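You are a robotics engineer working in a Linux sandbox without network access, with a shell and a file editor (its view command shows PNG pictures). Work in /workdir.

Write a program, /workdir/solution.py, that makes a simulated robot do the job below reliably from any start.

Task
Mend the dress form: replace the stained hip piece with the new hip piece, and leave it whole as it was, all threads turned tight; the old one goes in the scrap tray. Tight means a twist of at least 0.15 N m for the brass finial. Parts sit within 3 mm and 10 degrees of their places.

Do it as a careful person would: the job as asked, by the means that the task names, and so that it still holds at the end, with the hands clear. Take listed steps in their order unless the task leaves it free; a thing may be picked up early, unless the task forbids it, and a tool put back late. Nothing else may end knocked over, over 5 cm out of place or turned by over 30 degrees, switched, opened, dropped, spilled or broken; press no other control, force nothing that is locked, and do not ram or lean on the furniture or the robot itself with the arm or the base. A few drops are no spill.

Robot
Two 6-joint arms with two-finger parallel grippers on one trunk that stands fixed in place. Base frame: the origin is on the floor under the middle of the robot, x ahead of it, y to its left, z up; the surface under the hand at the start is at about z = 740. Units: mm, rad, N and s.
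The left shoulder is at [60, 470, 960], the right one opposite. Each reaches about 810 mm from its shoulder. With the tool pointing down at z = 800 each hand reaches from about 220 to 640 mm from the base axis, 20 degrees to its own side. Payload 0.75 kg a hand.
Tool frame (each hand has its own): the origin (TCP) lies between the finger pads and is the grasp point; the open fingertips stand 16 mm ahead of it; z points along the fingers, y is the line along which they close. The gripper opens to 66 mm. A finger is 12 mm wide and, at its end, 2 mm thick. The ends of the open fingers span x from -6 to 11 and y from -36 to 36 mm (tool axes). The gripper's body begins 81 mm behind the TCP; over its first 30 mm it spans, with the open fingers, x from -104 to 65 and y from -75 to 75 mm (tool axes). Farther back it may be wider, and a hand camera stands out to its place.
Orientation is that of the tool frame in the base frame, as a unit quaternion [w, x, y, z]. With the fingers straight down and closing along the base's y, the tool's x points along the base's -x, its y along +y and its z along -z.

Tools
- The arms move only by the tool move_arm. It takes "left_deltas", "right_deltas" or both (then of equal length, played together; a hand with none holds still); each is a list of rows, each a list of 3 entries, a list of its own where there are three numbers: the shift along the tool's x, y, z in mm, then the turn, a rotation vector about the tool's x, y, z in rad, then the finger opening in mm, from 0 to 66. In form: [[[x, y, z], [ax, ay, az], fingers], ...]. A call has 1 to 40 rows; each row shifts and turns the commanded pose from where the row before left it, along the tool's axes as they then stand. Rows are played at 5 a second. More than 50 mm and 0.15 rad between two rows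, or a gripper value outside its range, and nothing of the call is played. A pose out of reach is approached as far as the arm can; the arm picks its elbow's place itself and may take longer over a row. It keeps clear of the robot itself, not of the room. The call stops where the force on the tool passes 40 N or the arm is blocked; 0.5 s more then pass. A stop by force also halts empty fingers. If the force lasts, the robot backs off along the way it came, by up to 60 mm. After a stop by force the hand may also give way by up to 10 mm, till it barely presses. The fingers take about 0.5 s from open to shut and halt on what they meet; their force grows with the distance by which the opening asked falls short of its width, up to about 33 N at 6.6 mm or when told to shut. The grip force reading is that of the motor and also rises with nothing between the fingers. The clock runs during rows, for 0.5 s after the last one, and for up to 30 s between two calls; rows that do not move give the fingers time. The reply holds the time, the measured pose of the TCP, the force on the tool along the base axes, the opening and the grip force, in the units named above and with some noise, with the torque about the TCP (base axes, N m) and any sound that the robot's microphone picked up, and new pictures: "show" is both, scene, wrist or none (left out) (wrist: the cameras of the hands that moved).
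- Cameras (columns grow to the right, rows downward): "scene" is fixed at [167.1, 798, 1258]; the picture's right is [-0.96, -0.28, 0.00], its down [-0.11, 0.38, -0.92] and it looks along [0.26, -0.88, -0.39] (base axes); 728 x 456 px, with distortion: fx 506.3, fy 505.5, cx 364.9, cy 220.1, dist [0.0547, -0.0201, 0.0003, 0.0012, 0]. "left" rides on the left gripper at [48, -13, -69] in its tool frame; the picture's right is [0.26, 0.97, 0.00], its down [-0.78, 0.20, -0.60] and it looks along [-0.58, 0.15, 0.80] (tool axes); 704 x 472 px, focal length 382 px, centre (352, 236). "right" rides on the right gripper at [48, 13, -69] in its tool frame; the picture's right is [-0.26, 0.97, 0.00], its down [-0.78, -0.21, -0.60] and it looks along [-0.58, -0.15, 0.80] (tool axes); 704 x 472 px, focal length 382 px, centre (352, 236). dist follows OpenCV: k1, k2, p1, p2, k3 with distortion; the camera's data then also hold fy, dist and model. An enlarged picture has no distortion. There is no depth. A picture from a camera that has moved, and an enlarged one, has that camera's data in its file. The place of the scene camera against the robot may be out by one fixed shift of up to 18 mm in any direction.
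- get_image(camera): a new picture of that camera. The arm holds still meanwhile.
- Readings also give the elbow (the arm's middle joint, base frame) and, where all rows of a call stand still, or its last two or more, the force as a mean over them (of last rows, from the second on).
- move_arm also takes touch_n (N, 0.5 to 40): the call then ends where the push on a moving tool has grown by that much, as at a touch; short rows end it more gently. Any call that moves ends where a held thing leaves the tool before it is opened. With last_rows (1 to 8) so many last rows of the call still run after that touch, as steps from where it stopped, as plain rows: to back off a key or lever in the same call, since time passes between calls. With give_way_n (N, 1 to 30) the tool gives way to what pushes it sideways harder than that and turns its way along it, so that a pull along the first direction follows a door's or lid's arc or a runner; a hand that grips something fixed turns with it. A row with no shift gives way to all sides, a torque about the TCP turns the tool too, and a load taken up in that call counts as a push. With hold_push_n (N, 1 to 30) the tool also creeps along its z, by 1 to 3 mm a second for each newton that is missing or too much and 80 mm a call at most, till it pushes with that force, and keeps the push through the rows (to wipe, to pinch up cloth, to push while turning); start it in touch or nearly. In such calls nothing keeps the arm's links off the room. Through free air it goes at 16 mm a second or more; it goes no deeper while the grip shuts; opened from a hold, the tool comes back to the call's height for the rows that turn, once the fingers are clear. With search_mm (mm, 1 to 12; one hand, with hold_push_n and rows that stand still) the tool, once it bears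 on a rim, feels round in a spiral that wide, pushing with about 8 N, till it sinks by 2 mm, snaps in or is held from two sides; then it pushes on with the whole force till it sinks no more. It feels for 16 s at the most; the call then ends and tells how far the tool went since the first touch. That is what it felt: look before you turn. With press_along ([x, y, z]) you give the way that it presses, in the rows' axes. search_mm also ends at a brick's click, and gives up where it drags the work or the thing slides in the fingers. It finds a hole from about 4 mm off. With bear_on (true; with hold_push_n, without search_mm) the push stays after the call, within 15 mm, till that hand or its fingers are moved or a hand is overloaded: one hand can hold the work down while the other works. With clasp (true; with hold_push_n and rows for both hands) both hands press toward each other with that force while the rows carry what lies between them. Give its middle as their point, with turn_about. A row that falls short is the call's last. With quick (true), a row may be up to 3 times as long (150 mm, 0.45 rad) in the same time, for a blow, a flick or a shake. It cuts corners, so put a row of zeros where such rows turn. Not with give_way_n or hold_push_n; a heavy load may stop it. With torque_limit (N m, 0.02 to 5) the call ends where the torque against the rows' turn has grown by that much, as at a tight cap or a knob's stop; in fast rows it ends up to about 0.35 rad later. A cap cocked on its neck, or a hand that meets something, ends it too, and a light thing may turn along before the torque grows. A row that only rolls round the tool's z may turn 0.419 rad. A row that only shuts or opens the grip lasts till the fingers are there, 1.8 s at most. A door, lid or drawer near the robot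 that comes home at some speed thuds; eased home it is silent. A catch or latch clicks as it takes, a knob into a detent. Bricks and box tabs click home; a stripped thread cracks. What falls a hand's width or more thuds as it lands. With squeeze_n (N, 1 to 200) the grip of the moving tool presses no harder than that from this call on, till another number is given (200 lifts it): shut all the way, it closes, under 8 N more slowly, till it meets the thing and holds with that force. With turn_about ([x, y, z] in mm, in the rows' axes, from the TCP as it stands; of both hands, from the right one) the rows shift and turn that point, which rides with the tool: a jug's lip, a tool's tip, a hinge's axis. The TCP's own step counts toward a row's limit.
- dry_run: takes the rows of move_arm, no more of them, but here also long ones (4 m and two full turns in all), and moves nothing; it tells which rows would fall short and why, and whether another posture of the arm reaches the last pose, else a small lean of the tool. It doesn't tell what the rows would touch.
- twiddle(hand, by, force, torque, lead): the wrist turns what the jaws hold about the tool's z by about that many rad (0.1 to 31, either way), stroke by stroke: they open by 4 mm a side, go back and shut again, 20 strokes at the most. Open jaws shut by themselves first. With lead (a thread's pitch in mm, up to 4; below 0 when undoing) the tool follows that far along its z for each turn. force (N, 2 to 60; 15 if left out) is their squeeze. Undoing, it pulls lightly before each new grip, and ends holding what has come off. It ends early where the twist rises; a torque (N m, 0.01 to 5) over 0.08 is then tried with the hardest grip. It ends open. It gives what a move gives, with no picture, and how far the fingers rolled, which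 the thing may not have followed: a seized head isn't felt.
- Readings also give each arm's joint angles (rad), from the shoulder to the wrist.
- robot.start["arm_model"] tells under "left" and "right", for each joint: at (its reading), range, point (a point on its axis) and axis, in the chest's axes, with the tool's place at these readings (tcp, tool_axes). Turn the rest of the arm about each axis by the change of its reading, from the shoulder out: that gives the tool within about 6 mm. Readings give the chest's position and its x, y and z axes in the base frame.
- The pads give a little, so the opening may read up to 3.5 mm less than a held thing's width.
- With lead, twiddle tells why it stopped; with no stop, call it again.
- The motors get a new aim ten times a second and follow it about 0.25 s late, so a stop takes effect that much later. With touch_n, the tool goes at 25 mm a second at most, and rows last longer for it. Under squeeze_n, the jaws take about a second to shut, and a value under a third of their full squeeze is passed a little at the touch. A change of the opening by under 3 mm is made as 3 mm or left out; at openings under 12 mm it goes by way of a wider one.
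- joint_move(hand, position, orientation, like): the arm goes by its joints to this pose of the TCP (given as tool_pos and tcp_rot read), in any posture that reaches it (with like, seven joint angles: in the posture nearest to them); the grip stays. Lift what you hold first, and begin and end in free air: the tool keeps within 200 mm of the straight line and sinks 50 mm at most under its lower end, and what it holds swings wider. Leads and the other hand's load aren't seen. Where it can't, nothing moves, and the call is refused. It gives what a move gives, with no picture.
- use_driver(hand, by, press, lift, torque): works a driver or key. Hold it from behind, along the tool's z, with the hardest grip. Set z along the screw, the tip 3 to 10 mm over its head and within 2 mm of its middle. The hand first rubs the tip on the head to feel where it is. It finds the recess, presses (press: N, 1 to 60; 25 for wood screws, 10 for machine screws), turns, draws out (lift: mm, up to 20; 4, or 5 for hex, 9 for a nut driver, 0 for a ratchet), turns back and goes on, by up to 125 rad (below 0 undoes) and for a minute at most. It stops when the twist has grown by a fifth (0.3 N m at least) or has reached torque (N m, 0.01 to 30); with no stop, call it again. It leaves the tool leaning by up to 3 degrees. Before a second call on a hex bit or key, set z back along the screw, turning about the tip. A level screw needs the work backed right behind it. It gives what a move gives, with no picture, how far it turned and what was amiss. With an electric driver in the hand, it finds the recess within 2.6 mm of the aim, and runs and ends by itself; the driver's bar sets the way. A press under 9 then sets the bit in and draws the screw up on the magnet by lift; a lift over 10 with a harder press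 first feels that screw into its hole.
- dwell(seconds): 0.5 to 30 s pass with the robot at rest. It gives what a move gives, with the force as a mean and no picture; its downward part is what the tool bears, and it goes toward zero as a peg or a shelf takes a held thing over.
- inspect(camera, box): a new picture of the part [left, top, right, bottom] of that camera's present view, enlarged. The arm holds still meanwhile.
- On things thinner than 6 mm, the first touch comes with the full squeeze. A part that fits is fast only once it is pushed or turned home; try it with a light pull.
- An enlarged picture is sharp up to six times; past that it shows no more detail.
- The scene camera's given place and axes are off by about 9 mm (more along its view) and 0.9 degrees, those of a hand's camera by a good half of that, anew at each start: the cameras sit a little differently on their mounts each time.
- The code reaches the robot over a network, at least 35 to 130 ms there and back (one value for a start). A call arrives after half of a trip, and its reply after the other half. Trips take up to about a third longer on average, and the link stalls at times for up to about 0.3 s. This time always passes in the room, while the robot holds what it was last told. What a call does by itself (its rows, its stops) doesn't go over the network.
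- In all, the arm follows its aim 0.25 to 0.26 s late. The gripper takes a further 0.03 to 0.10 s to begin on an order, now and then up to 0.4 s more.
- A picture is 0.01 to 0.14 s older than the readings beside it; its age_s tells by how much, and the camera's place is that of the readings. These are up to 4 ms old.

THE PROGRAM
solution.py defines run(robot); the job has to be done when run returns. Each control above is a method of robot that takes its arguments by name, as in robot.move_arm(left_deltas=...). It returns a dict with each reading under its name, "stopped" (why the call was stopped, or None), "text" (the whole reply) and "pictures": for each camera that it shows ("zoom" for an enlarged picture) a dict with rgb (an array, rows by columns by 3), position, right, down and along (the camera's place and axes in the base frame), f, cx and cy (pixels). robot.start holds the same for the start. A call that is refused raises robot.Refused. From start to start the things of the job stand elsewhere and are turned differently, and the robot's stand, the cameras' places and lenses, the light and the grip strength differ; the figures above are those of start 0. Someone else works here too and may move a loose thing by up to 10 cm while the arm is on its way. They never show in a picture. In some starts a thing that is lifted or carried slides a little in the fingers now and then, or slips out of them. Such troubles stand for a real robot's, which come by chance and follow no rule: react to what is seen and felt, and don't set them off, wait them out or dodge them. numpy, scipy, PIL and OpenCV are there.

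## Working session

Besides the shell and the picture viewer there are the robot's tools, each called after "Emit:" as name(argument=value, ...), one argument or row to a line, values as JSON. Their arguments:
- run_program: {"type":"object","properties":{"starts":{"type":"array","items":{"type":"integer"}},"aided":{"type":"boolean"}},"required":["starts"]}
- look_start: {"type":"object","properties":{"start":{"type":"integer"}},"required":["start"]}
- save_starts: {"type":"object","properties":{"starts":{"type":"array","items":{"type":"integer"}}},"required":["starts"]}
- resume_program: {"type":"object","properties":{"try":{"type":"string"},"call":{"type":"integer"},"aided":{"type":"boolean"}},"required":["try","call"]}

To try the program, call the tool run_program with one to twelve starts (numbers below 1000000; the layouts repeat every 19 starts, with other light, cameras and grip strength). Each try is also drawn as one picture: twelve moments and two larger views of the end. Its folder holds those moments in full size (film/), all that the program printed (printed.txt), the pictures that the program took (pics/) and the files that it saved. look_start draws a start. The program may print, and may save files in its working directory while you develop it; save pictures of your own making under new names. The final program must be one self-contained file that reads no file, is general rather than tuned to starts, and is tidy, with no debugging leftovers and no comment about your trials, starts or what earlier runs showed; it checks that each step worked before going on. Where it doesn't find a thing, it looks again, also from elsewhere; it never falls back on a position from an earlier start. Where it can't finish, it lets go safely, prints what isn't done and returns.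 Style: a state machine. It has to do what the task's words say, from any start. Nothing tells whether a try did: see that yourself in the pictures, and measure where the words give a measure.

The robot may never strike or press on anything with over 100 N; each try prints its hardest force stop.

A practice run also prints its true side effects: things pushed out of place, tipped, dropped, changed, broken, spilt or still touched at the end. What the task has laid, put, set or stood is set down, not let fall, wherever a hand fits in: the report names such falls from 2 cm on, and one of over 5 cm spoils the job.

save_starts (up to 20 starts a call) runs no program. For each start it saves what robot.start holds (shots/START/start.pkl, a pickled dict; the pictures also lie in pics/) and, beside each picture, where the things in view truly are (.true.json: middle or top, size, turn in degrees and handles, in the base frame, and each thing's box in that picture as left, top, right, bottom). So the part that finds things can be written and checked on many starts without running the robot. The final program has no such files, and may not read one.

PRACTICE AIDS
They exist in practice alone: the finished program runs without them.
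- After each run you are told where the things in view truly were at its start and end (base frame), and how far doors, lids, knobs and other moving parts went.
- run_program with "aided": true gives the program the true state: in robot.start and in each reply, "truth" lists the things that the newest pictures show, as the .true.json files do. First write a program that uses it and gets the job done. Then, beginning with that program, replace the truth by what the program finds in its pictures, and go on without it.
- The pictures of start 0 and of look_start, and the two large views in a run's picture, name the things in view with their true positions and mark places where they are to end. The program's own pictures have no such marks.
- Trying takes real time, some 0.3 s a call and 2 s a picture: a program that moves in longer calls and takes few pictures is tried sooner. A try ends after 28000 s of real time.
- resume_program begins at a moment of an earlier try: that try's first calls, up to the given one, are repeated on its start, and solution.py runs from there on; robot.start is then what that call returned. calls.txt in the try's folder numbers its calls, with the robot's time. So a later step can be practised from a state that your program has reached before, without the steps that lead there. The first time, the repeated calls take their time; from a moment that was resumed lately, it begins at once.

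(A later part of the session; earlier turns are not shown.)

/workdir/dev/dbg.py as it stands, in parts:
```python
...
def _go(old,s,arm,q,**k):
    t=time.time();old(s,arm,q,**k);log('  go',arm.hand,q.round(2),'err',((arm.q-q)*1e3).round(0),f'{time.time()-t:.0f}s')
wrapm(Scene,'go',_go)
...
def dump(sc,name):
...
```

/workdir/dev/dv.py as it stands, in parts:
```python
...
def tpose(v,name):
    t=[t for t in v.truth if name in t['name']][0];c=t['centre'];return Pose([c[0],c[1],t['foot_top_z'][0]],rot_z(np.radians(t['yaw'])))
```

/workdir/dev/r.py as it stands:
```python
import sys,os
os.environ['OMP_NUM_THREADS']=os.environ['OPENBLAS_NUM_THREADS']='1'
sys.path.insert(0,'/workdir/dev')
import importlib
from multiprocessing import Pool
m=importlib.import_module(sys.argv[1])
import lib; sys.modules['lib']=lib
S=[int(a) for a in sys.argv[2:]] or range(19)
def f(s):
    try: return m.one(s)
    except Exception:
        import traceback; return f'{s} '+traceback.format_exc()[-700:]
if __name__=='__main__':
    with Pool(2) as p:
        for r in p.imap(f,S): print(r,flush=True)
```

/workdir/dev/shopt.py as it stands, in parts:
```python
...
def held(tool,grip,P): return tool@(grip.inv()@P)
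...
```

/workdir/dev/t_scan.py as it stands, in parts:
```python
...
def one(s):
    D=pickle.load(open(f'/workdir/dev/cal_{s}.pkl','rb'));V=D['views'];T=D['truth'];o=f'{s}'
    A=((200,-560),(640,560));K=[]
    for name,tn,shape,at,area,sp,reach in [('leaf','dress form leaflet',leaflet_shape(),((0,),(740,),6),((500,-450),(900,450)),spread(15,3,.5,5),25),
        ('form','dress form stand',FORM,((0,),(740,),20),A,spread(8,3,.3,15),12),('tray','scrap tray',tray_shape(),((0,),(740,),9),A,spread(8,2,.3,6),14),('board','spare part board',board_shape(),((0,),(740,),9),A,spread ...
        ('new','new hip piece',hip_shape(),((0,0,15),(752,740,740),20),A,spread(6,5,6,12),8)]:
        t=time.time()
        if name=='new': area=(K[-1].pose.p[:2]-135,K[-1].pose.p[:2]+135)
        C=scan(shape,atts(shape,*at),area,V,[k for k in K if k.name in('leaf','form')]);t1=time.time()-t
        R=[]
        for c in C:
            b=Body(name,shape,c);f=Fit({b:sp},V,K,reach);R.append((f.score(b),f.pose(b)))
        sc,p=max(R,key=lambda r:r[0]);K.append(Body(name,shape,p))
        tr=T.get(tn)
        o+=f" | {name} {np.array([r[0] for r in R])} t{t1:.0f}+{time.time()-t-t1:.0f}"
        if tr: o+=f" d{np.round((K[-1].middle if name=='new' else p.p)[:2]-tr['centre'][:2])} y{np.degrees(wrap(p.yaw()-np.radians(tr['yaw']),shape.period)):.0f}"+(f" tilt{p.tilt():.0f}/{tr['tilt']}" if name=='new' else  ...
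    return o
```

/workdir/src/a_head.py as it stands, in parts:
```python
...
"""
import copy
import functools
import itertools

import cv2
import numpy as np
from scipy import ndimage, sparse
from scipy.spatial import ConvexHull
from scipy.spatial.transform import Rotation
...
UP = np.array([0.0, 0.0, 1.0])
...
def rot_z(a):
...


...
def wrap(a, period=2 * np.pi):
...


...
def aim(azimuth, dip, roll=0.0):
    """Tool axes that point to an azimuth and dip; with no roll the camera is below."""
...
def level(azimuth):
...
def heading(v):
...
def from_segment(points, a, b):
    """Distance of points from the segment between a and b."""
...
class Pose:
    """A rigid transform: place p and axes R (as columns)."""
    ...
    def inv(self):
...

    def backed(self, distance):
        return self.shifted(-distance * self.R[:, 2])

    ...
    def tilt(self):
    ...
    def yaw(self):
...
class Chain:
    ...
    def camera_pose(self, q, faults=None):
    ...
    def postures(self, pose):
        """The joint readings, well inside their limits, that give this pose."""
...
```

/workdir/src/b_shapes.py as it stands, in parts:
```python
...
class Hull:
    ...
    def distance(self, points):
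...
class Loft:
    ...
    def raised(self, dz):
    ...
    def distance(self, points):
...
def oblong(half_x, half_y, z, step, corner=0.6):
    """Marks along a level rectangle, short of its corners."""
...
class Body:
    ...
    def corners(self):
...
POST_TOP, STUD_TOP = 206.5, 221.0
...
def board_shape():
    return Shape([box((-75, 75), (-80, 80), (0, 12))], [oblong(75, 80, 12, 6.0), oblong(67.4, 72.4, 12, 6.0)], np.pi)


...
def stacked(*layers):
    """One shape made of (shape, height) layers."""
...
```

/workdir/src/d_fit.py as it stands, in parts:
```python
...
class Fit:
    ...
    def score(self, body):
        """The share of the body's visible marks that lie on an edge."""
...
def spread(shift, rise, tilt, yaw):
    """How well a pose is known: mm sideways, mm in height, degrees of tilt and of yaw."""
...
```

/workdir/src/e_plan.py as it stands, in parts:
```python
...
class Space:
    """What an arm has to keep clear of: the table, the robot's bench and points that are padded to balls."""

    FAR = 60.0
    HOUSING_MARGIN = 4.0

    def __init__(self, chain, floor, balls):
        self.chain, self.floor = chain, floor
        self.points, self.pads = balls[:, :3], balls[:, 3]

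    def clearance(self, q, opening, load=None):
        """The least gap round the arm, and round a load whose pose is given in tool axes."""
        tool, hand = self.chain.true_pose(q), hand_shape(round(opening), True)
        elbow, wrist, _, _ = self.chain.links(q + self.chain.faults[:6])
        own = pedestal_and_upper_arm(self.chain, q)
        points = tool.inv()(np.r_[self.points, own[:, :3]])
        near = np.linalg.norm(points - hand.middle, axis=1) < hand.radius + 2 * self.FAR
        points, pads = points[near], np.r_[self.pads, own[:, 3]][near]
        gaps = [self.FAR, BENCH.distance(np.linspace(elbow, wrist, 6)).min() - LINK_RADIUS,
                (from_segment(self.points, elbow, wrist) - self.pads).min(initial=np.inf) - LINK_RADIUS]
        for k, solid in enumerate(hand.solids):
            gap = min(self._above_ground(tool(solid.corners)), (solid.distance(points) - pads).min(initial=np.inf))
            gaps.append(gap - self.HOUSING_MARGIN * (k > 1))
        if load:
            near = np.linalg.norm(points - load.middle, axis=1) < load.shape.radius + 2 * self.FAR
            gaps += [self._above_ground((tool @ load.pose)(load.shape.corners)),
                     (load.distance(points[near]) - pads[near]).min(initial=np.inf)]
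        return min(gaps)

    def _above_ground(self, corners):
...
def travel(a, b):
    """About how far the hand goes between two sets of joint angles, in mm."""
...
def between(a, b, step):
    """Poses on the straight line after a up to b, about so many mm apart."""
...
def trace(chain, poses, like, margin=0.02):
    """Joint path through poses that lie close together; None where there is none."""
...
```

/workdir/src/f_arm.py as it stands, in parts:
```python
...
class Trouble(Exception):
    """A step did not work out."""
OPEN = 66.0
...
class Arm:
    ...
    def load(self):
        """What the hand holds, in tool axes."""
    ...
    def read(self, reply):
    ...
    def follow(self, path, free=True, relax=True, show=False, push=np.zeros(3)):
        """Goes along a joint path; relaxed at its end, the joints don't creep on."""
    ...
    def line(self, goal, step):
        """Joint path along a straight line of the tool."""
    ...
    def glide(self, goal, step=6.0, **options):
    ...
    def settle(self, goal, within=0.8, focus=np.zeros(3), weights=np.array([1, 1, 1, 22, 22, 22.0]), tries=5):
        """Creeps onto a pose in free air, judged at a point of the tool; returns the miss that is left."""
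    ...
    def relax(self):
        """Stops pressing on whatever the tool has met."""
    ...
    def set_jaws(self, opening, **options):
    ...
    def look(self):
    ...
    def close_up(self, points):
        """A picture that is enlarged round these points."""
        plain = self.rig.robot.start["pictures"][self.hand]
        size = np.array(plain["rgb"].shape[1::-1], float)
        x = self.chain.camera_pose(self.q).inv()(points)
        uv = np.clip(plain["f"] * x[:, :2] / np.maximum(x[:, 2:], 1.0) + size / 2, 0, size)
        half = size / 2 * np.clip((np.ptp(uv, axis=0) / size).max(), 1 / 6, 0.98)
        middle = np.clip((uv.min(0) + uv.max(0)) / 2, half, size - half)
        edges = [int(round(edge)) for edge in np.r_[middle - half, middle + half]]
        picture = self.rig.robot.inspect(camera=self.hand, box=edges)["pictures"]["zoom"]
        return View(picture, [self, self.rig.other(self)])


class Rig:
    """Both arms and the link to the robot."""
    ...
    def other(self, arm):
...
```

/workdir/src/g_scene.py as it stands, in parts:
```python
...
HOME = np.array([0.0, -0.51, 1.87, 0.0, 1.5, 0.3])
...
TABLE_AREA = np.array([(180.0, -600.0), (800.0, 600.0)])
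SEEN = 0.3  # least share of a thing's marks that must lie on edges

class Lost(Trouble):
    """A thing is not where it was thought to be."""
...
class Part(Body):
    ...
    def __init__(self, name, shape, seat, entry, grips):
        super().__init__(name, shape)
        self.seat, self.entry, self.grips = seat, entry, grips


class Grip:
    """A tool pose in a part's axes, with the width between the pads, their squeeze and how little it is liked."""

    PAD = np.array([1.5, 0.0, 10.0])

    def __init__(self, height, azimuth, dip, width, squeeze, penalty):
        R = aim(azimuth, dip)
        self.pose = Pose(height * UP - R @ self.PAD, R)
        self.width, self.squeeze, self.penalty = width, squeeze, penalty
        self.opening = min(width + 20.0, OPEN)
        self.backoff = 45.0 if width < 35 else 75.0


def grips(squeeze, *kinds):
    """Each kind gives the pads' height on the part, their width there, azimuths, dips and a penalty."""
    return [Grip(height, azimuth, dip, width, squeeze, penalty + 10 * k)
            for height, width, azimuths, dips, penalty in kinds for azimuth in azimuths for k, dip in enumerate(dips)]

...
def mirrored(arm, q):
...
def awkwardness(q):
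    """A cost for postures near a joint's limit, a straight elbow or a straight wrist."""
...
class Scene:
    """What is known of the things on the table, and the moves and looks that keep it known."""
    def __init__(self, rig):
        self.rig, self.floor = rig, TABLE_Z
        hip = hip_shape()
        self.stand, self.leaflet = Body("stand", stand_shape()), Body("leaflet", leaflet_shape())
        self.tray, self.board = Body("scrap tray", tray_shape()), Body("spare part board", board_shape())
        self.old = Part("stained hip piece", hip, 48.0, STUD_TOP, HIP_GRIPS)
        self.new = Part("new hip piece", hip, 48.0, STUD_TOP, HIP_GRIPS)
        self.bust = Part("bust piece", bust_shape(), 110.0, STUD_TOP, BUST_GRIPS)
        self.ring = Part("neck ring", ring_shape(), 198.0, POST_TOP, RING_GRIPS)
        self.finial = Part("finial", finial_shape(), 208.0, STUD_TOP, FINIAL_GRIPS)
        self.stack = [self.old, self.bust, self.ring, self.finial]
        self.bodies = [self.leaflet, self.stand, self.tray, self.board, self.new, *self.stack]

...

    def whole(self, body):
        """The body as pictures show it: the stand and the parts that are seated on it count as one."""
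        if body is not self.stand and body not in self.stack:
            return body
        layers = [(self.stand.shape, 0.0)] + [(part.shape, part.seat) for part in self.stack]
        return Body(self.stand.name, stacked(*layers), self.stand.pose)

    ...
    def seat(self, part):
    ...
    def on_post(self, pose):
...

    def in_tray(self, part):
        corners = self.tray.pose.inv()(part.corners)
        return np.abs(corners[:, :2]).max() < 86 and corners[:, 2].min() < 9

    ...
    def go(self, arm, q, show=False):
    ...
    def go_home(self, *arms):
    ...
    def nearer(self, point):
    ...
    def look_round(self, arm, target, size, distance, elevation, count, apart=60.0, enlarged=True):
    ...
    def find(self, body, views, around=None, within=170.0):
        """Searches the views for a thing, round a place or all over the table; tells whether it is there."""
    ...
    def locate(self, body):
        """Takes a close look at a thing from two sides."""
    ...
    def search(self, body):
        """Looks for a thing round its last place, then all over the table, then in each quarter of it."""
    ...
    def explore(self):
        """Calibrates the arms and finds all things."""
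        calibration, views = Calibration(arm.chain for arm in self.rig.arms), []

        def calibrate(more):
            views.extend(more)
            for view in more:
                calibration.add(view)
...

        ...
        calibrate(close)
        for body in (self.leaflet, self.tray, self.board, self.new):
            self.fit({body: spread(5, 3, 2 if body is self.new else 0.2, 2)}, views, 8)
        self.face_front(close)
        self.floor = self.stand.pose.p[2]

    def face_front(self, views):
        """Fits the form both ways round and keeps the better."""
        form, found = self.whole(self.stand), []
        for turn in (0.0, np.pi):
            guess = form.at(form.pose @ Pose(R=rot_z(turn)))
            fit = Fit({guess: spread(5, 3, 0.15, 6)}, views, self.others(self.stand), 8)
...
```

View /workdir/v/a.jpg

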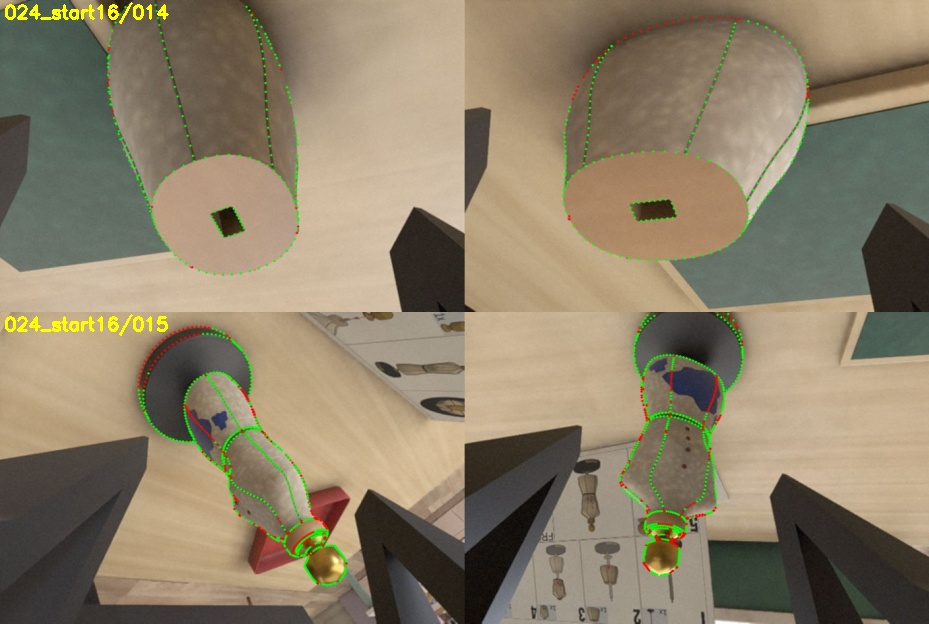

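```bash
cd /workdir; python3 - <<'E'
p='src/b_shapes.py';s=open(p).read()
s=s.replace("oblong(67.4, 72.4, 12, 6.0)","oblong(67, 72, 12, 6.0)")
open(p,'w').write(s)
p='src/e_plan.py';s=open(p).read()
s=s.replace("""            gap = min(self._above_ground(tool(solid.corners)), (solid.distance(points) - pads).min(initial=np.inf))
            gaps.append(gap - self.HOUSING_MARGIN * (k > 1))
""","""            margin, leeway = (0.0, self.FINGER_LEEWAY) if k < 2 else (self.HOUSING_MARGIN, 0.0)
            gaps += [self._above_ground(tool(solid.corners)) + leeway - margin,
                     (solid.distance(points) - pads).min(initial=np.inf) - margin]
""").replace("""    HOUSING_MARGIN = 4.0
""","""    HOUSING_MARGIN = 4.0
    FINGER_LEEWAY = 5.0  # the fingertips may come that much nearer to the table
""")
open(p,'w').write(s)
p='src/a_head.py';s=open(p).read()
s=s.replace("import copy\nimport functools\n","import copy\nimport enum\nimport functools\nimport heapq\n")
s=s.replace("""    def backed(self""","""    def spun(self, angle):
        \"\"\"Turned round its own z.\"\"\"
        return Pose(self.p, self.R @ rot_z(angle))

    def backed(self""")
open(p,'w').write(s)
p='src/g_scene.py';s=open(p).read()
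s=s.replace("form.at(form.pose @ Pose(R=rot_z(turn)))","form.at(form.pose.spun(turn))")
s=s.replace("""        for body in (self.leaflet, self.tray, self.board, self.new):
            self.fit({body: spread(5, 3, 2 if body is self.new else 0.2, 2)}, views, 8)
        self.face_front(close)
        self.floor = self.stand.pose.p[2]
""","""        self.face_front(close)
        self.floor = self.stand.pose.p[2]
        for body in (self.leaflet, self.tray, self.board):
            body.pose = Pose([*body.pose.p[:2], self.floor], rot_z(body.pose.yaw()))
            self.fit({body: spread(5, 0.1, 0.01, 2)}, views, 8)
        self.fit({self.new: spread(5, 3, 2, 2)}, views, 8)
""")
s=s.replace("""        self.seat, self.entry, self.grips = seat, entry, grips
""","""        self.seat, self.entry, self.grips = seat, entry, grips

    def turns(self):
        \"\"\"The turns after which it looks the same.\"\"\"
        return np.arange(0, 6.28, max(self.shape.period, np.pi / 12))

    def doubt(self, shift, rise, tilt, yaw):
        return spread(shift, rise, tilt, yaw if self.shape.period else 0.0)
""")
s=s.replace("""        self.backoff = 45.0 if width < 35 else 75.0
""","""        self.backoff = 45.0 if width < 35 else 75.0

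    def as_held(self, carry):
        grip = copy.copy(self)
        grip.pose = carry.inv()
        return grip
""")
open(p,'w').write(s)
E
cat > src/h_reach.py <<'E'


# -------------------------------------------------- choosing arms and grips

HOVER = 28.0  # a part's height over the stud while the arm moves by its joints
LIFT = 50.0  # the same over the table


class Access:
    """How a hand gets at a part in some place: joint angles at the part, backed off from it and with it lifted."""

    def __init__(self, arm, grip, place, q):
        self.arm, self.grip, self.place, self.q = arm, grip, place, q
        self.backed = self.lifted = None

    def difficulty(self, space, rise):
        """A cost for narrow or awkward ways in and up; None where there are none."""
        chain, grip, tool = self.arm.chain, self.grip, self.place @ self.grip.pose
        back = trace(chain, between(tool, tool.backed(grip.backoff), 20), self.q, 0.06)
        up = trace(chain, between(tool, tool.raised(rise), 20), self.q, 0.06)
        if back is None or up is None or min(abs(q[4]) for q in (self.q, *back, *up)) < 0.15:
            return None
        self.backed, self.lifted = back[-1], up[-1]
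        gap = space.clearance(self.q, grip.opening)
        if gap > 0.5:
            gap = min(gap, *(space.clearance(q, grip.opening) for q in back),
                      *(space.clearance(q, grip.width) for q in up))
        return 12 * max(14 - gap, 0) + max(map(awkwardness, back + up)) if gap > 0.5 else None


class Reach:
    """Finds arms and grips that take a part to where it is wanted, if need be by way of the table."""

    def __init__(self, scene, part):
        self.scene, self.part = scene, part
        self.spaces = {arm: scene.space(arm, [part], other_home=True) for arm in scene.rig.arms}
        self.holds = list(itertools.product(scene.rig.arms, part.grips))

    @functools.cached_property
    def goals(self):
        """The places, each with a penalty, to which the part has to go next."""
        scene, part = self.scene, self.part
        if part is scene.old:
            return self.tray_places()
        if scene.on_post(scene.old.pose):
            return self.free_places
        return [(scene.seat(part).spun(turn), 0.0) for turn in part.turns()]

    def tray_places(self):
        places = []
        for x, y, turn in itertools.product(range(-48, 49, 12), range(-48, 49, 12), np.radians(range(0, 360, 15))):
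            inside = Pose([x, y, 4.0], rot_z(turn))
            room = 82 - np.abs(inside(self.part.shape.corners)[:, :2]).max()
            if room > 7:
                places.append((self.scene.tray.pose @ inside, 10 * max(15 - room, 0)))
        return places

    @functools.cached_property
    def free_places(self):
        """Places on the table with room round them, off the lanes on which a hand comes at the hip pieces."""
        scene = self.scene
        spots = np.array([(x, y, scene.floor) for x in range(250, 560, 38) for y in range(-456, 457, 38)])
        taken = np.concatenate([b.pose(b.shape.skin) for b in scene.bodies if b is not self.part])
        room = KDTree(taken[:, :2]).query(spots[:, :2])[0] - np.abs(self.part.shape.corners[:, :2]).max()
        penalty = 3 * np.maximum(100 - room, 0) + 0.3 * np.linalg.norm(spots - scene.stand.pose.p, axis=1)
        for body in {scene.stand, scene.new} - {self.part}:
            ends = body.pose([(-280, 0, 0), (280, 0, 0)])
            penalty += 3 * np.maximum(130 - from_segment(spots[:, :2], *ends[:, :2]), 0)
        return [(Pose(spot, rot_z(turn)), cost) for spot, cost in zip(spots[room > 35], penalty[room > 35])
                for turn in np.radians(range(0, 360, 24))]

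    def accesses(self, holds, places):
        """The workable ways to have the part at one of the places in one of the holds, the best first."""
        order = itertools.count()
        queue = [(grip.penalty + penalty + awkwardness(q), next(order), Access(arm, grip, place, q))
                 for (arm, grip), (place, penalty) in itertools.product(holds, places)
                 for q in arm.chain.postures(place @ grip.pose)]
        queue = [(cost + 0.03 * travel(way.arm.q, way.q), k, way) for cost, k, way in queue]
        heapq.heapify(queue)
        while queue:
            cost, k, access = heapq.heappop(queue)
            if access.backed is not None:
                yield access
            elif (more := access.difficulty(self.spaces[access.arm], self.scene.rise(access.place))) is not None:
                heapq.heappush(queue, (cost + more, k, access))

    def best(self, holds, places):
        return next(self.accesses(holds, places), None)

    @functools.cached_property
    def last_holds(self):
        """A few of the holds in which the part gets to a goal."""
        handy = sorted(self.holds, key=lambda hold: hold[1].penalty)
        return list(itertools.islice((hold for hold in handy if self.best([hold], self.goals)), 6))

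    def stopover(self, hold):
        """A way to set the part down such that it can be taken again in a hold that gets it to a goal."""
        return next((access for access in itertools.islice(self.accesses([hold], self.free_places), 400)
                     if self.best(self.last_holds, [(access.place, 0.0)])), None)

    def way_to_take(self):
        picks = list(itertools.islice(self.accesses(self.holds, [(self.part.pose, 0.0)]), 16))
        for onward in (lambda hold: self.best([hold], self.goals), self.stopover):
            for access in picks:
                if onward((access.arm, access.grip)):
                    return access
        raise Trouble(f"no hand can take the {self.part.name} where it has to go")

    def way_to_put(self, arm, grip):
        hold = arm, grip.as_held(arm.carry)
        access = self.best([hold], self.goals) or self.stopover(hold) or self.best([hold], self.free_places)
        if access is None:
            raise Trouble(f"there is no place to put the {self.part.name}")
        return access
E
cat > src/i_hands.py <<'E'


# ---------------------------------------------------------- handling parts

class Hands:
    """Takes parts, sets them down and threads them on the post."""

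    def __init__(self, scene):
        self.scene, self.rig = scene, scene.rig
        self.grip = None

    def glance(self, arm, part, shift, turn):
        """Corrects a part's pose, or that of the form it sits on, by the arm's own camera."""
        doubt = part.doubt(shift, shift / 2, turn / 2, turn)
        if part in self.scene.stack:
            doubt = spread(shift, shift / 4, 0.01, turn * bool(part.shape.period))
        view = arm.close_up(part.middle + (part.shape.radius + 8 + shift) * np.r_[np.eye(3), -np.eye(3)])
        self.scene.fit({part: doubt}, [view], 2 * shift)

    def take(self, part, access):
        scene, arm, grip = self.scene, access.arm, access.grip
        scene.go_home(self.rig.other(arm))
        arm.jaws = grip.opening
        scene.go(arm, access.backed)
        self.glance(arm, part, 4.0, 4.0)
        arm.settle((part.pose @ grip.pose).backed(grip.backoff), within=2.0, tries=2)
        arm.glide(part.pose @ grip.pose, step=8)
        self.glance(arm, part, 2.0, 2.0)
        arm.settle(part.pose @ grip.pose, within=1.2, focus=Grip.PAD, tries=4)
        arm.set_jaws(0, squeeze_n=grip.squeeze)
        if abs(arm.opening - grip.width) > 3 + 0.1 * grip.width:
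            raise Lost(part)
        if part in scene.stack:
            scene.stack.remove(part)
        arm.hold(part)
        self.grip = grip
        self.lift(arm)
        self.check_hold(arm)

    def lift(self, arm):
        """Straight up, off the post or off the table."""
        place = arm.held.pose
        goal = arm.tool.raised(self.scene.rise(place))
        arm.glide(goal, step=5, free=False)
        if arm.tool.p[2] < goal.p[2] - 12:
            raise Trouble(f"the {arm.held.name} doesn't come up")

    def still_holds(self, arm):
        return arm.jaws == 0 and arm.opening > 0.6 * self.grip.width

    def check_hold(self, arm):
        if not self.still_holds(arm):
            raise Lost(arm.held)
        self.glance(arm, arm.held, 3.0, 7.0)

    def lower(self, arm, goal):
        """Down till the part bears on what is under it."""
        for depth in (3, 6, 9, 12):
            arm.glide(goal.raised(-depth), step=2, free=False)
            if arm.tool.p[2] > goal.p[2] - depth + 1.8:
                break
        arm.relax()

    def release(self, arm):
        arm.held = None
        arm.set_jaws(self.grip.opening)
        arm.glide(arm.tool.backed(self.grip.backoff), step=8, free=False)

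    def set_down(self, access):
        scene, arm, part = self.scene, access.arm, access.arm.held
        scene.go_home(self.rig.other(arm))
        scene.go(arm, access.lifted)
        self.check_hold(arm)
        goal = access.place @ arm.carry.inv()
        arm.glide(goal.raised(7), step=6)
        arm.settle(goal.raised(7), within=2.5, tries=2)
        self.lower(arm, goal)
        self.release(arm)
        part.pose = access.place
        self.glance(arm, part, 4.0, 5.0)

    def thread(self, access):
        """Puts the part on the post while the other hand's camera watches."""
        scene, arm, part = self.scene, access.arm, access.arm.held
        watcher, turn = self.rig.other(arm), (scene.stand.pose.inv() @ access.place).yaw()

        def at(height):
            return scene.stand.pose.raised(height).spun(turn) @ arm.carry.inv()

        def height():
            return part.pose.p[2] - scene.stand.pose.p[2]

        def watch():
            view = watcher.close_up(np.r_[part.corners, scene.stand.pose([0, 0, POST_TOP - 25])[None]]
                                    + 6 * np.array([[[1, 1, 1]], [[-1, -1, -1]]]))
            scene.fit({part: part.doubt(1.0, 1.0, 1.5, 1.5), scene.stand: spread(0.5, 0.5, 0.01, 0.3)}, [view], 4)

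        def line_up(above):
            for _ in range(3):
                arm.settle(at(above), within=0.5, focus=arm.carry.p, weights=np.array([1, 1, 0.3, 25, 25, 10]))
                watch()
                if np.linalg.norm((part.pose.p - scene.stand.pose.p)[:2]) < 0.8:
                    break

        scene.go_home(watcher)
        scene.go(arm, access.lifted)
        self.check_hold(arm)
        size = part.shape.height / 2 + 40
        views = scene.look_round(watcher, scene.stand.pose([0, 0, POST_TOP - 25 + size]), size, 190, 8, 2)
        scene.fit({part: part.doubt(3, 3, 3, 3), scene.stand: spread(4, 2, 0.01, 3)}, views, 8)
        arm.glide(at(STUD_TOP + 8), step=5)
        line_up(STUD_TOP + 4 if part.entry == STUD_TOP else part.entry + 4)
        rest = FINIAL_REST if part is scene.finial else part.seat
        steps = [z for z in (part.entry - 6, POST_TOP - 7, 175, 150, 120, 90, 60) if rest < z < part.entry]
        misses = 0
        while steps:
            arm.glide(at(steps[0]), step=2 if steps[0] > 190 else 4, free=False)
            if height() < steps[0] + 3.5:
                steps.pop(0)
                continue
            misses += 1
            if misses > 5:
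                raise Trouble(f"the {part.name} doesn't go on the post")
            arm.glide(at(height() + 5), step=2, free=False)
            watch()
            line_up(height())
        arm.glide(at(rest + 3), step=4, free=False)
        self.lower(arm, at(rest))
        self.release(arm)
        self.check_seat(part, watcher)

    def check_seat(self, part, arm):
        scene = self.scene
        views = scene.look_round(arm, part.middle - 10 * UP, part.shape.radius + 20, 190, 15, 1)
        scene.fit({part: part.doubt(1.5, 4, 2, 4), scene.stand: spread(2, 1, 0.01, 2)}, views, 6)
        if part is not scene.finial and scene.seated(part):
            scene.stack.append(part)
            scene.put(scene.stand, scene.stand.pose)

    def get_clear(self, arm):
        """After trouble: lifts what is still held, or opens and draws back."""
        if arm.held and self.still_holds(arm):
            if self.scene.space(arm).clearance(arm.q, arm.opening, arm.load) < 12:
                self.lift(arm)
            return
        arm.held = None
        if arm.jaws == 0:
            arm.set_jaws(min(arm.opening + 22, OPEN) if arm.opening > 12 else 45)
        if self.scene.space(arm).clearance(arm.q, arm.opening) < 15:
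            arm.glide(arm.tool.raised(4).backed(45), step=8, free=False)
        self.scene.go_home(arm)


# -------------------------------------------------------- turning the finial

FINIAL_REST = 214.0  # where the finial's foot stands when its thread is not engaged
TIGHT, TIGHTENED_TO = 0.15, 0.22


class Wrench:
    """One hand steadies the stand while the other turns the finial, stroke by stroke."""

    SPREAD_JAWS, PRESS = 50.0, 13.0
    CLEAR_JAWS, WIDTH, PADS_AT = 38.0, 24.0, 16.5

    def __init__(self, scene):
        self.scene, self.finial = scene, scene.finial
        self.arm = scene.nearer(scene.stand.pose.p)
        self.helper = scene.rig.other(self.arm)
        self.dip, self.azimuth, self.low, self.high = 90, 0.0, 0.0, 0.0
        self.height = self.finial.pose.p[2] - scene.stand.pose.p[2]

    def __enter__(self):
        scene, arm = self.scene, self.arm
        scene.go_home(arm)
        self.steady()
        if self.finial in scene.stack:
            scene.stack.remove(self.finial)
        backed = self.choose_sweep()
        arm.jaws = self.CLEAR_JAWS
        scene.go(arm, backed)
        self.measure(4.0)
        arm.settle(self.pose(self.azimuth).backed(30), within=2.0, tries=2)
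        arm.glide(self.pose(self.azimuth), step=6)
        return self

    def __exit__(self, trouble, *_):
        if trouble is None:
            self.swing((self.low + self.high) / 2)
            self.arm.glide(self.arm.tool.backed(30), step=8)
            self.helper.relax()
            self.helper.glide(self.helper.tool.raised(8), step=3, free=False)
            self.helper.glide(self.helper.tool.backed(70), step=8)

    def on_base(self, azimuth, dip):
        """The tool pose with both fingertips on the stand's base."""
        R = aim(azimuth, dip)
        return Pose(self.scene.stand.pose.p - 38 * level(azimuth) + 17 * UP - R @ [9, 0, 15.5], R)

    def steady(self):
        scene, helper = self.scene, self.helper
        space, options = scene.space(helper), []
        natural = heading(scene.stand.pose.p - helper.chain.shoulder)
        for off, dip in itertools.product(range(-70, 71, 10), (31, 35)):
            above = self.on_base(natural + off, dip).raised(10)
            for q in helper.chain.postures(above):
                back = trace(helper.chain, between(above, above.backed(70), 25), q, 0.06)
                gap = min(space.clearance(step, self.SPREAD_JAWS) for step in [q] + back) if back else 0
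                if gap > 3:
                    cost = awkwardness(q) + awkwardness(back[-1]) + abs(off) + 15 * max(12 - gap, 0)
                    options.append((cost, natural + off, dip, back[-1]))
        if not options:
            raise Trouble("no hand can steady the stand")
        _, azimuth, dip, backed = min(options, key=lambda option: option[0])
        helper.jaws = self.SPREAD_JAWS
        scene.go(helper, backed, show=True)
        scene.fit({scene.stand: spread(4, 1, 0.01, 2)}, [helper.look()], 8)
        touching = self.on_base(azimuth, dip)
        helper.glide(touching.raised(10), step=8)
        helper.settle(touching.raised(10), within=2.0, tries=2)
        helper.glide(touching, step=3, free=False)
        helper.follow(helper.line(touching, 2), free=False, push=-self.PRESS * UP)

    def pose(self, azimuth, dip=None, height=None):
        R = aim(azimuth, dip or self.dip)
        return Pose(self.scene.stand.pose([0, 0, (height or self.height) + self.PADS_AT]) - R @ Grip.PAD, R)

    def choose_sweep(self):
        """Picks the dip and the azimuths between which the hand swings; returns joint angles to start from."""
        chain, space = self.arm.chain, self.scene.space(self.arm, [self.finial])
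        self.azimuth = heading(self.scene.stand.pose.p - chain.shoulder)

        def posture(pose):
            found = [q for q in chain.postures(pose) if q[4] > 0.3 and q[2] > 0.5 and abs(q[5]) < 1.9]
            return found[0] if found and space.clearance(found[0], self.CLEAR_JAWS) > 3 else None

        def limit(dip, sense):
            off = 0
            while all(posture(self.pose(self.azimuth + off + 10 * sense, dip, z)) is not None for z in (208, 222)):
                off += 10 * sense
            return self.azimuth + off

        sweeps = [(dip, limit(dip, -1), limit(dip, 1)) for dip in (90, 80, 72, 62)
                  if posture(self.pose(self.azimuth, dip, FINIAL_REST).backed(30)) is not None]
        if not sweeps:
            raise Trouble("the finial is out of reach")
        self.dip, self.low, self.high = max(sweeps, key=lambda s: min(s[2] - s[1], 170) + 2 * s[0])
        return posture(self.pose(self.azimuth).backed(30))

    def measure(self, shift=1.5):
        """Finds the form's axis and the finial's height on it."""
        scene, finial = self.scene, self.finial
        finial.pose = scene.stand.pose.raised(self.height)
        view = self.arm.close_up(finial.pose([0, 0, 2]) + 32 * np.r_[np.eye(3), -np.eye(3)])
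        form = scene.whole(scene.stand, (finial.shape, round(2 * self.height) / 2))
        fit = Fit({form: spread(shift, shift / 3, 0.01, 1)}, [view], (), 2 * shift)
        if fit.score(form) < SEEN:
            raise Lost(scene.stand)
        scene.put(scene.stand, fit.pose(form))
        finial.pose = scene.stand.pose.raised(self.height)
        scene.fit({finial: spread(0.1, 2, 0.1, 0), scene.stand: spread(0.1, 0.5, 0.01, 0.5)}, [view], 2.5)
        self.height = finial.pose.p[2] - scene.stand.pose.p[2]

    def swing(self, azimuth, **options):
        count = int(abs(azimuth - self.azimuth) / 7) + 1
        poses = [self.pose(a) for a in np.linspace(self.azimuth, azimuth, count + 1)[1:]]
        path = trace(self.arm.chain, poses, self.arm.q)
        if path is None:
            raise Trouble("the hand can't swing round the finial")
        self.azimuth = azimuth
        self.arm.follow(path, free=self.arm.jaws > 0, **options)

    def grasp(self, azimuth):
        self.swing(azimuth)
        self.measure()
        self.arm.settle(self.pose(azimuth), within=0.9, focus=Grip.PAD, tries=3)
        self.arm.set_jaws(0, squeeze_n=200)
        if abs(self.arm.opening - self.WIDTH) > 4:
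            raise Trouble("the fingers miss the finial")

    def let_go(self):
        self.arm.relax()
        self.arm.set_jaws(self.CLEAR_JAWS)

    def comes_up(self):
        """A light pull tells whether the thread has let go."""
        before = self.arm.tool
        self.arm.glide(before.raised(8), step=3, free=False)
        rise = self.arm.tool.p[2] - before.p[2]
        self.arm.glide(before, step=3, free=False)
        return rise > 3.5

    def unscrew(self):
        for _ in range(int(14 * 360 / (self.high - self.low))):
            self.grasp(self.low)
            self.swing(self.high)
            free = self.height + (self.high - self.low) / 360 > FINIAL_REST - 1.0 and self.comes_up()
            self.let_go()
            if free:
                return self.measure()
        raise Trouble("the finial doesn't come loose")

    def tighten(self):
        """Turns till the twist is there or the pads slip; returns the greatest twist."""
        running, peak, slipped = [], 0.0, 0.0
        for _ in range(int(14 * 360 / (self.high - self.low))):
            self.grasp(self.high)
            twist = 0.0
            while self.azimuth > self.low and peak < TIGHTENED_TO and slipped < 90:
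                step = 4 if twist > 0.05 else 13 if self.height < self.finial.seat + 2.2 else 40
                self.swing(max(self.azimuth - step, self.low), relax=False)
                running.append(-self.arm.twist / np.sin(np.radians(self.dip)))
                twist = running[-1] - min(np.median(running), 0.09)
                slipped = slipped + step if 0.12 < peak > twist else 0.0
                peak = max(peak, twist)
            self.let_go()
            if peak >= TIGHTENED_TO or slipped >= 90:
                break
        self.measure()
        return peak
E
cat > src/j_job.py <<'E'


# ------------------------------------------------------------------ the job

class State(enum.Enum):
    EXPLORE = enum.auto()
    DECIDE = enum.auto()
    UNSCREW = enum.auto()
    TAKE = enum.auto()
    PUT = enum.auto()
    TIGHTEN = enum.auto()
    INSPECT = enum.auto()
    RECOVER = enum.auto()
    GIVE_UP = enum.auto()
    DONE = enum.auto()


class Job:
    """The state machine. Each state is a method that returns the next; trouble leads to RECOVER."""

    PATIENCE = 14

    def __init__(self, robot):
        self.rig = Rig(robot)
        self.scene = Scene(self.rig)
        self.hands = Hands(self.scene)
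        self.explored, self.screwed_on = False, True
        self.part, self.missing, self.troubles = None, [], []

    def run(self, state=State.EXPLORE):
        while state is not State.DONE:
            try:
                state = getattr(self, state.name.lower())()
            except (Trouble, self.rig.robot.Refused) as trouble:
                print(f"{state.name}: {trouble}")
                self.troubles.append(trouble)
                if isinstance(trouble, Lost) and trouble.body not in self.missing:
                    self.missing.append(trouble.body)
                state = State.RECOVER if len(self.troubles) < self.PATIENCE else State.GIVE_UP

    def explore(self):
        self.scene.explore()
        self.explored = True
        return State.DECIDE

    def decide(self):
        """Picks the next step from where the parts are."""
        scene = self.scene
        if any(arm.held for arm in self.rig.arms):
            return State.PUT
        if scene.on_post(scene.old.pose):
            if self.screwed_on:
                return State.UNSCREW
            parts = (scene.finial, scene.ring, scene.bust, scene.old)
            self.part = next(part for part in parts if scene.on_post(part.pose))
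            return State.TAKE
        if not scene.in_tray(scene.old):
            self.part = scene.old
            return State.TAKE
        parts = (scene.new, scene.bust, scene.ring, scene.finial)
        self.part = next((part for part in parts if part not in scene.stack), None)
        if self.part is None:
            return State.INSPECT
        if self.part is scene.finial and (self.screwed_on or scene.finial_on_stud()):
            return State.TIGHTEN
        return State.TAKE

    def unscrew(self):
        with Wrench(self.scene) as wrench:
            wrench.unscrew()
            self.screwed_on = False
        return State.DECIDE

    def take(self):
        self.hands.take(self.part, Reach(self.scene, self.part).way_to_take())
        return State.PUT

    def put(self):
        arm = next(arm for arm in self.rig.arms if arm.held)
        access = Reach(self.scene, arm.held).way_to_put(arm, self.hands.grip)
        if self.scene.on_post(access.place):
            self.hands.thread(access)
        else:
            self.hands.set_down(access)
        return State.DECIDE

    def tighten(self):
        finial = self.scene.finial
        with Wrench(self.scene) as wrench:
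            self.screwed_on = True
            twist = wrench.tighten()
        gap = wrench.height - finial.seat
        if twist < TIGHT or gap > 1.2:
            raise Trouble(f"the finial stands {gap:.1f} mm off its seat at a twist of {twist:.2f} N m")
        self.scene.stack.append(finial)
        print(f"The finial is tightened to {twist:.2f} N m.")
        return State.DECIDE

    def inspect(self):
        scene = self.scene
        scene.locate(scene.old)
        scene.locate(scene.stand)
        if not scene.in_tray(scene.old):
            return State.DECIDE
        scene.go_home(*self.rig.arms)
        print("The dress form is mended and the stained hip piece is in the scrap tray.")
        return State.DONE

    def recover(self):
        for arm in self.rig.arms:
            if arm.held and not self.hands.still_holds(arm) and arm.held not in self.missing:
                self.missing.append(arm.held)
        for arm in sorted(self.rig.arms, key=lambda arm: -arm.tool.p[2]):
            self.hands.get_clear(arm)
        if not self.explored:
            self.missing.clear()
            return State.EXPLORE
        while self.missing:
            self.scene.search(self.missing[0])
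            self.missing.pop(0)
        return State.DECIDE

    def give_up(self):
        print("Not done.")
        return State.DONE


def run(robot):
    Job(robot).run()
E
python3 - <<'E'
p='/workdir/src/g_scene.py';s=open(p).read()
s=s.replace("""    def whole(self, body):""","""    def whole(self, body, *on_top):""")
s=s.replace("stacked(*layers), self.stand.pose)","stacked(*layers, *on_top), self.stand.pose)")
s=s.replace("""    def in_tray(self""","""    def rise(self, pose):
        \"\"\"How far a part has to be lifted from there before it can be carried.\"\"\"
        return max(self.stand.pose.p[2] + STUD_TOP + HOVER - pose.p[2], 0.0) if self.on_post(pose) else LIFT

    def seated(self, part):
        off = self.seat(part).inv() @ part.pose
        turned = abs(wrap(off.yaw(), part.shape.period)) if part.shape.period else 0.0
        return np.linalg.norm(off.p) < 2.6 and off.tilt() < 6 and turned < np.radians(9)

    def finial_on_stud(self):
        off = self.stand.pose.inv() @ self.finial.pose
        return np.hypot(*off.p[:2]) < 3 and off.p[2] < FINIAL_REST + 2.5 and off.tilt() < 8

    def in_tray(self""")
s=s.replace("""SEEN = 0.3 ""","""HOVER, LIFT = 28.0, 50.0  # a part's height over the stud, and over the table, when it is carried off
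FINIAL_REST = 214.0  # where the finial's foot stands when its thread is not engaged
SEEN = 0.3 """)
open(p,'w').write(s)
p='/workdir/src/h_reach.py';s=open(p).read()
s=s.replace("""HOVER = 28.0  # a part's height over the stud while the arm moves by its joints
LIFT = 50.0  # the same over the table


""","")
open(p,'w').write(s)
p='/workdir/src/i_hands.py';s=open(p).read()
s=s.replace("""FINIAL_REST = 214.0  # where the finial's foot stands when its thread is not engaged
""","")
open(p,'w').write(s)
p='/workdir/src/a_head.py';s=open(p).read()
s=s.replace("import ConvexHull","import ConvexHull, KDTree")
open(p,'w').write(s)
p='/workdir/src/f_arm.py';s=open(p).read()
s=s.replace("x = self.chain.camera_pose(self.q).inv()(points)","x = self.chain.camera_pose(self.q).inv()(points).reshape(-1, 3)")
open(p,'w').write(s)
E
cat > dev/t_plan.py <<'E'
"plans the whole job offline on true poses"
from dv import *
class Rob:
    Refused=ValueError
    def __init__(s,k): s.start=pickle.load(open(f'/workdir/shots/{k}/start.pkl','rb'))
def mk(s):
    D=pickle.load(open(f'/workdir/dev/cal_{s}.pkl','rb'));T=D['truth']
    J=Job(Rob(s));sc=J.scene
    for a,v in zip(J.rig.arms,D['views']): a.chain.faults=v.chain.faults;a.q=mirrored(a,HOME)
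    def P(n): t=T[n];return Pose(t['centre'][:2]+[t['foot_top_z'][0]],rot_z(np.radians(t['yaw'])))
    sc.put(sc.stand,P('dress form stand'));sc.tray.pose=P('scrap tray');sc.board.pose=P('spare part board')
    fn=f'/workdir/dev/found_{s}.pkl'
    if not os.path.exists(fn):
        for v in D['views']: v._tones={}
        sc.find(sc.leaflet,D['views']);sc.find(sc.new,D['views'],sc.board.pose.p,135);pickle.dump((sc.leaflet.pose,sc.new.pose),open(fn,'wb'))
    sc.leaflet.pose,sc.new.pose=pickle.load(open(fn,'rb'))
    return J
def one(s):
    J=mk(s);sc=J.scene;o=f'{s}';t0=time.time()
    w=Wrench(sc);sc.stack.remove(sc.finial);w.choose_sweep();o+=f' turn {w.arm.hand[0]} dip{w.dip} {w.high-w.low:.0f}'
    J.screwed_on=False
    for k in range(14):
        st=J.decide()
        if st is not State.TAKE: break
        t=time.time();part=J.part;a=Reach(sc,part).way_to_take()
        if part in sc.stack: sc.stack.remove(part)
        g1=a.difficulty(sc.space(a.arm,[part],True),sc.rise(a.place))
        a.arm.q=a.q;a.arm.hold(part);a.arm.q=a.lifted
        b=Reach(sc,part).way_to_put(a.arm,a.grip);a.arm.held=None;part.pose=b.place;a.arm.q=mirrored(a.arm,HOME)
        g2=b.difficulty(sc.space(a.arm,[part],True),sc.rise(b.place))
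        if sc.on_post(b.place) and part is not sc.finial: sc.stack.append(part)
        dip=np.degrees(np.arcsin(-a.grip.pose.R[2,2]))
        o+=f" |{part.name[:3]} {a.arm.hand[0]}{dip:.0f} {g1:.0f}>{g2:.0f} {'P' if sc.on_post(b.place) else 'T' if sc.in_tray(part) else np.int32(b.place.p[:2])}"+(f' {time.time()-t:.0f}s' if time.time()-t>4 else '')
    return o+f' {st.name} {time.time()-t0:.0f}s'
E
time python3 dev/r.py t_plan
```

```text
0 turn l dip80 160 |fin l72 59>1 [440 418] |nec l72 34>103 [250 -76] |bus l38 42>64 [554 456] |sta r28 58>58 T 6s |new l55 0>120 P |bus l38 64>42 P |nec r90 78>78 [288   0] 5s |nec l90 78>78 [288  38] 8s |nec l90 78>78 [288  38] 9s |nec l90 78>78 [288  38] 8s |nec l90 78>78 [288  38] 8s |nec l90 78>78 [288  38] 8s |nec l90 78>78 [288  38] 8s |nec l90 78>78 [288  38] 9s TAKE 74s
1 Traceback (most recent call last):
  File "/workdir/dev/r.py", line 10, in f
    try: return m.one(s)
                ~~~~~^^^
  File "/workdir/dev/t_plan.py", line 25, in one
    t=time.time();part=J.part;a=Reach(sc,part).way_to_take()
                                ~~~~~~~~~~~~~~~~~~~~~~~~~~^^
  File "/workdir/src/h_reach.py", line 103, in way_to_take
    raise Trouble(f"no hand can take the {self.part.name} where it has to go")
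lib.Trouble: no hand can take the new hip piece where it has to go

2 turn l dip80 160 |fin r72 59>1 [ 250 -114] |nec l72 34>87 [516 418] 5s |bus l38 42>84 [250 152] |sta l33 0>235 T |new l33 0>0 P |bus l44 63>43 P |nec l90 78>78 [516 418] 9s |nec l90 78>78 [516 418] 9s |nec l90 78>78 [516 418] 7s |nec l90 78>78 [516 418] 7s |nec l90 78>78 [516 418] 9s |nec l90 78>78 [516 418] 9s |nec l90 78>78 [516 418] 9s |nec l90 78>78 [516 418] 9s TAKE 77s
3 turn r dip80 180 |fin r72 59>1 [ 250 -114] |nec r72 40>87 [ 554 -418] |bus r38 44>77 [ 250 -456] |sta r33 35>0 T |new l33 0>18 P |bus r38 77>44 P |nec r90 78>156 P |fin r72 1>59 P TIGHTEN 12s
4 turn l dip90 210 |fin l72 59>1 [554 152] |nec l72 34>103 [250 -76] |bus l38 42>64 [250 152] |sta r33 0>0 T |new l33 0>0 P |bus l38 64>42 P |nec r72 87>52 P |fin l72 1>59 P TIGHTEN 9s
5 turn l dip72 140 |fin l72 59>1 [440 190] |nec r72 34>87 [ 554 -418] 7s |bus r44 114>63 [ 288 -456] |sta r28 49>58 T 7s |new l55 179>159 P |bus r44 63>114 P |nec r90 78>115 [250  76] 9s |nec l72 87>56 P |fin l90 0>0 [288 152] |fin l90 0>0 [288 152] |fin l90 0>0 [288 152] |fin l90 0>0 [288 152] |fin l90 0>0 [288 152] |fin l90 0>0 [288 152] TAKE 42s
6 turn l dip90 210 |fin l90 36>0 [478 114] |nec l90 33>78 [554 304] |bus l38 42>97 [478 -38] |sta r28 6>58 T 8s |new l33 19>0 P |bus l44 87>43 P |nec l90 78>33 P |fin l90 0>36 P TIGHTEN 17s
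7 turn r dip90 200 |fin r90 36>0 [250   0] |nec r90 33>78 [ 250 -114] |bus l38 80>64 [554 380] 4s |sta r28 2>65 T 9s |new l33 0>0 P |bus l38 64>80 P |nec r90 78>33 P |fin r90 0>36 P TIGHTEN 20s
8 turn l dip72 140 |fin l72 59>1 [326   0] |nec l72 34>87 [288 152] 6s |bus l38 42>64 [250 304] |sta r33 28>0 T |new l33 9>0 P |bus l38 64>42 P |nec l90 78>78 [288 152] 6s |nec l90 78>78 [288 152] 5s |nec l90 78>78 [288 152] 5s |nec l90 78>78 [288 152] 7s |nec l90 78>78 [288 152] 7s |nec l90 78>78 [288 152] 7s |nec l90 78>78 [288 152] 7s |nec l90 78>78 [288 152] 6s TAKE 62s
9 turn l dip80 180 |fin l72 59>1 [554 266] |nec l72 34>87 [326  38] |bus l38 136>64 [554 418] |sta l33 102>0 T |new l33 159>102 P |bus l38 64>134 P |nec l90 78>150 P |fin l90 0>0 [554 304] 4s |fin l90 0>0 [554 304] 4s |fin l90 0>0 [554 304] 4s |fin l90 0>0 [554 304] 4s |fin l90 0>0 [554 304] 4s |fin l90 0>0 [554 304] 4s |fin l90 0>0 [554 304] 4s TAKE 38s
10 turn l dip80 200 |fin l72 59>1 [326  38] |nec l72 34>87 [288 -76] 5s |bus l38 42>71 [250 456] |sta l33 0>124 [402 -76] 20s |sta r60 0>0 T |new l33 73>0 P |bus l38 71>42 P |nec r90 78>78 [250 -76] 6s |nec r90 78>78 [250 -76] 6s |nec r90 78>78 [250 -76] 7s |nec r90 78>78 [250 -76] 7s |nec r90 78>78 [250 -76] 7s |nec r90 78>78 [250 -76] 7s |nec r90 78>78 [250 -76] 7s TAKE 77s
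11 turn l dip80 160 |fin l72 59>1 [250  76] |nec r72 38>87 [ 288 -342] 8s |bus l38 42>64 [250 418] |sta r28 169>58 T 6s |new l33 0>20 P |bus l38 64>42 P |nec r72 87>38 P |fin l72 1>59 P TIGHTEN 20s
12 turn l dip90 200 |fin l90 36>0 [554 380] |nec l90 33>79 [402  38] |bus l38 42>71 [516   0] |sta l33 0>164 T |new l33 19>0 P |bus l38 71>42 P |nec l90 79>33 P |fin l90 0>36 P TIGHTEN 11s
13 turn l dip90 200 |fin l90 36>0 [478 114] |nec l90 33>78 [516 266] |bus r38 42>64 [ 250 -114] |sta r33 26>0 T |new l33 0>0 P |bus r38 64>42 P |nec l90 78>33 P |fin l90 0>36 P TIGHTEN 10s
14 turn l dip72 120 |fin l72 59>1 [288  38] |nec l72 49>87 [326 152] |bus l38 42>71 [250 456] |sta l33 6>170 T |new l33 0>6 P |bus l38 71>42 P |nec l90 78>78 [326 152] 5s |nec l90 78>78 [326 152] 6s |nec l90 78>78 [326 152] 6s |nec l90 78>78 [326 152] 6s |nec l90 78>78 [326 152] 6s |nec l90 78>78 [326 152] 6s |nec l90 78>78 [326 152] 5s |nec l90 78>78 [326 152] 4s TAKE 50s
15 turn l dip90 210 |fin l90 51>0 [326  76] |nec l90 33>78 [326 228] 5s |bus l38 42>64 [250 342] |sta l33 0>354 T |new l33 0>0 P |bus l38 64>42 P |nec l90 78>33 P |fin l90 0>51 P TIGHTEN 10s
16 turn l dip72 140 |fin l72 59>1 [326  76] |nec l72 58>87 [250 190] |bus r44 149>63 [250 -38] |sta l55 167>21 [516 -38] 17s |sta r60 0>0 T |new l55 0>167 P |bus r44 63>149 P |nec l72 87>58 P |fin l90 0>0 [326  76] |fin l90 0>0 [326  76] |fin l90 0>0 [326  76] |fin l90 0>0 [326  76] |fin l90 0>0 [326  76] |fin l90 0>0 [326  76] TAKE 37s
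17 turn r dip72 140 |fin r72 59>1 [288   0] |nec r72 34>87 [ 288 -152] 4s |bus r38 42>81 [250 152] |sta r33 0>0 T |new l33 10>1 P |bus r38 81>42 P |nec r90 78>78 [ 288 -152] 5s |nec r90 78>78 [ 288 -152] 5s |nec r90 78>78 [ 288 -152] 5s |nec r90 78>78 [ 288 -152] 5s |nec r90 78>78 [ 288 -152] 4s |nec r90 78>78 [ 288 -152] 5s |nec r90 78>78 [ 288 -152] 5s |nec r90 78>78 [ 288 -152] 5s TAKE 46s
18 turn r dip72 120 |fin r72 59>1 [ 326 -114] |nec r72 58>87 [250   0] |bus l44 96>63 [478 456] |sta r55 144>0 T |new l33 0>0 [364   0] 6s |new r55 0>144 P |bus l38 64>167 P |nec r72 87>58 P |fin r90 0>0 [ 326 -114] |fin r90 0>0 [ 326 -114] |fin r90 0>0 [ 326 -114] |fin r90 0>0 [ 326 -114] |fin r90 0>0 [ 326 -114] |fin r90 0>0 [ 326 -114] TAKE 30s
real	7m41.517s
user	15m0.585s
sys	0m6.542s
```

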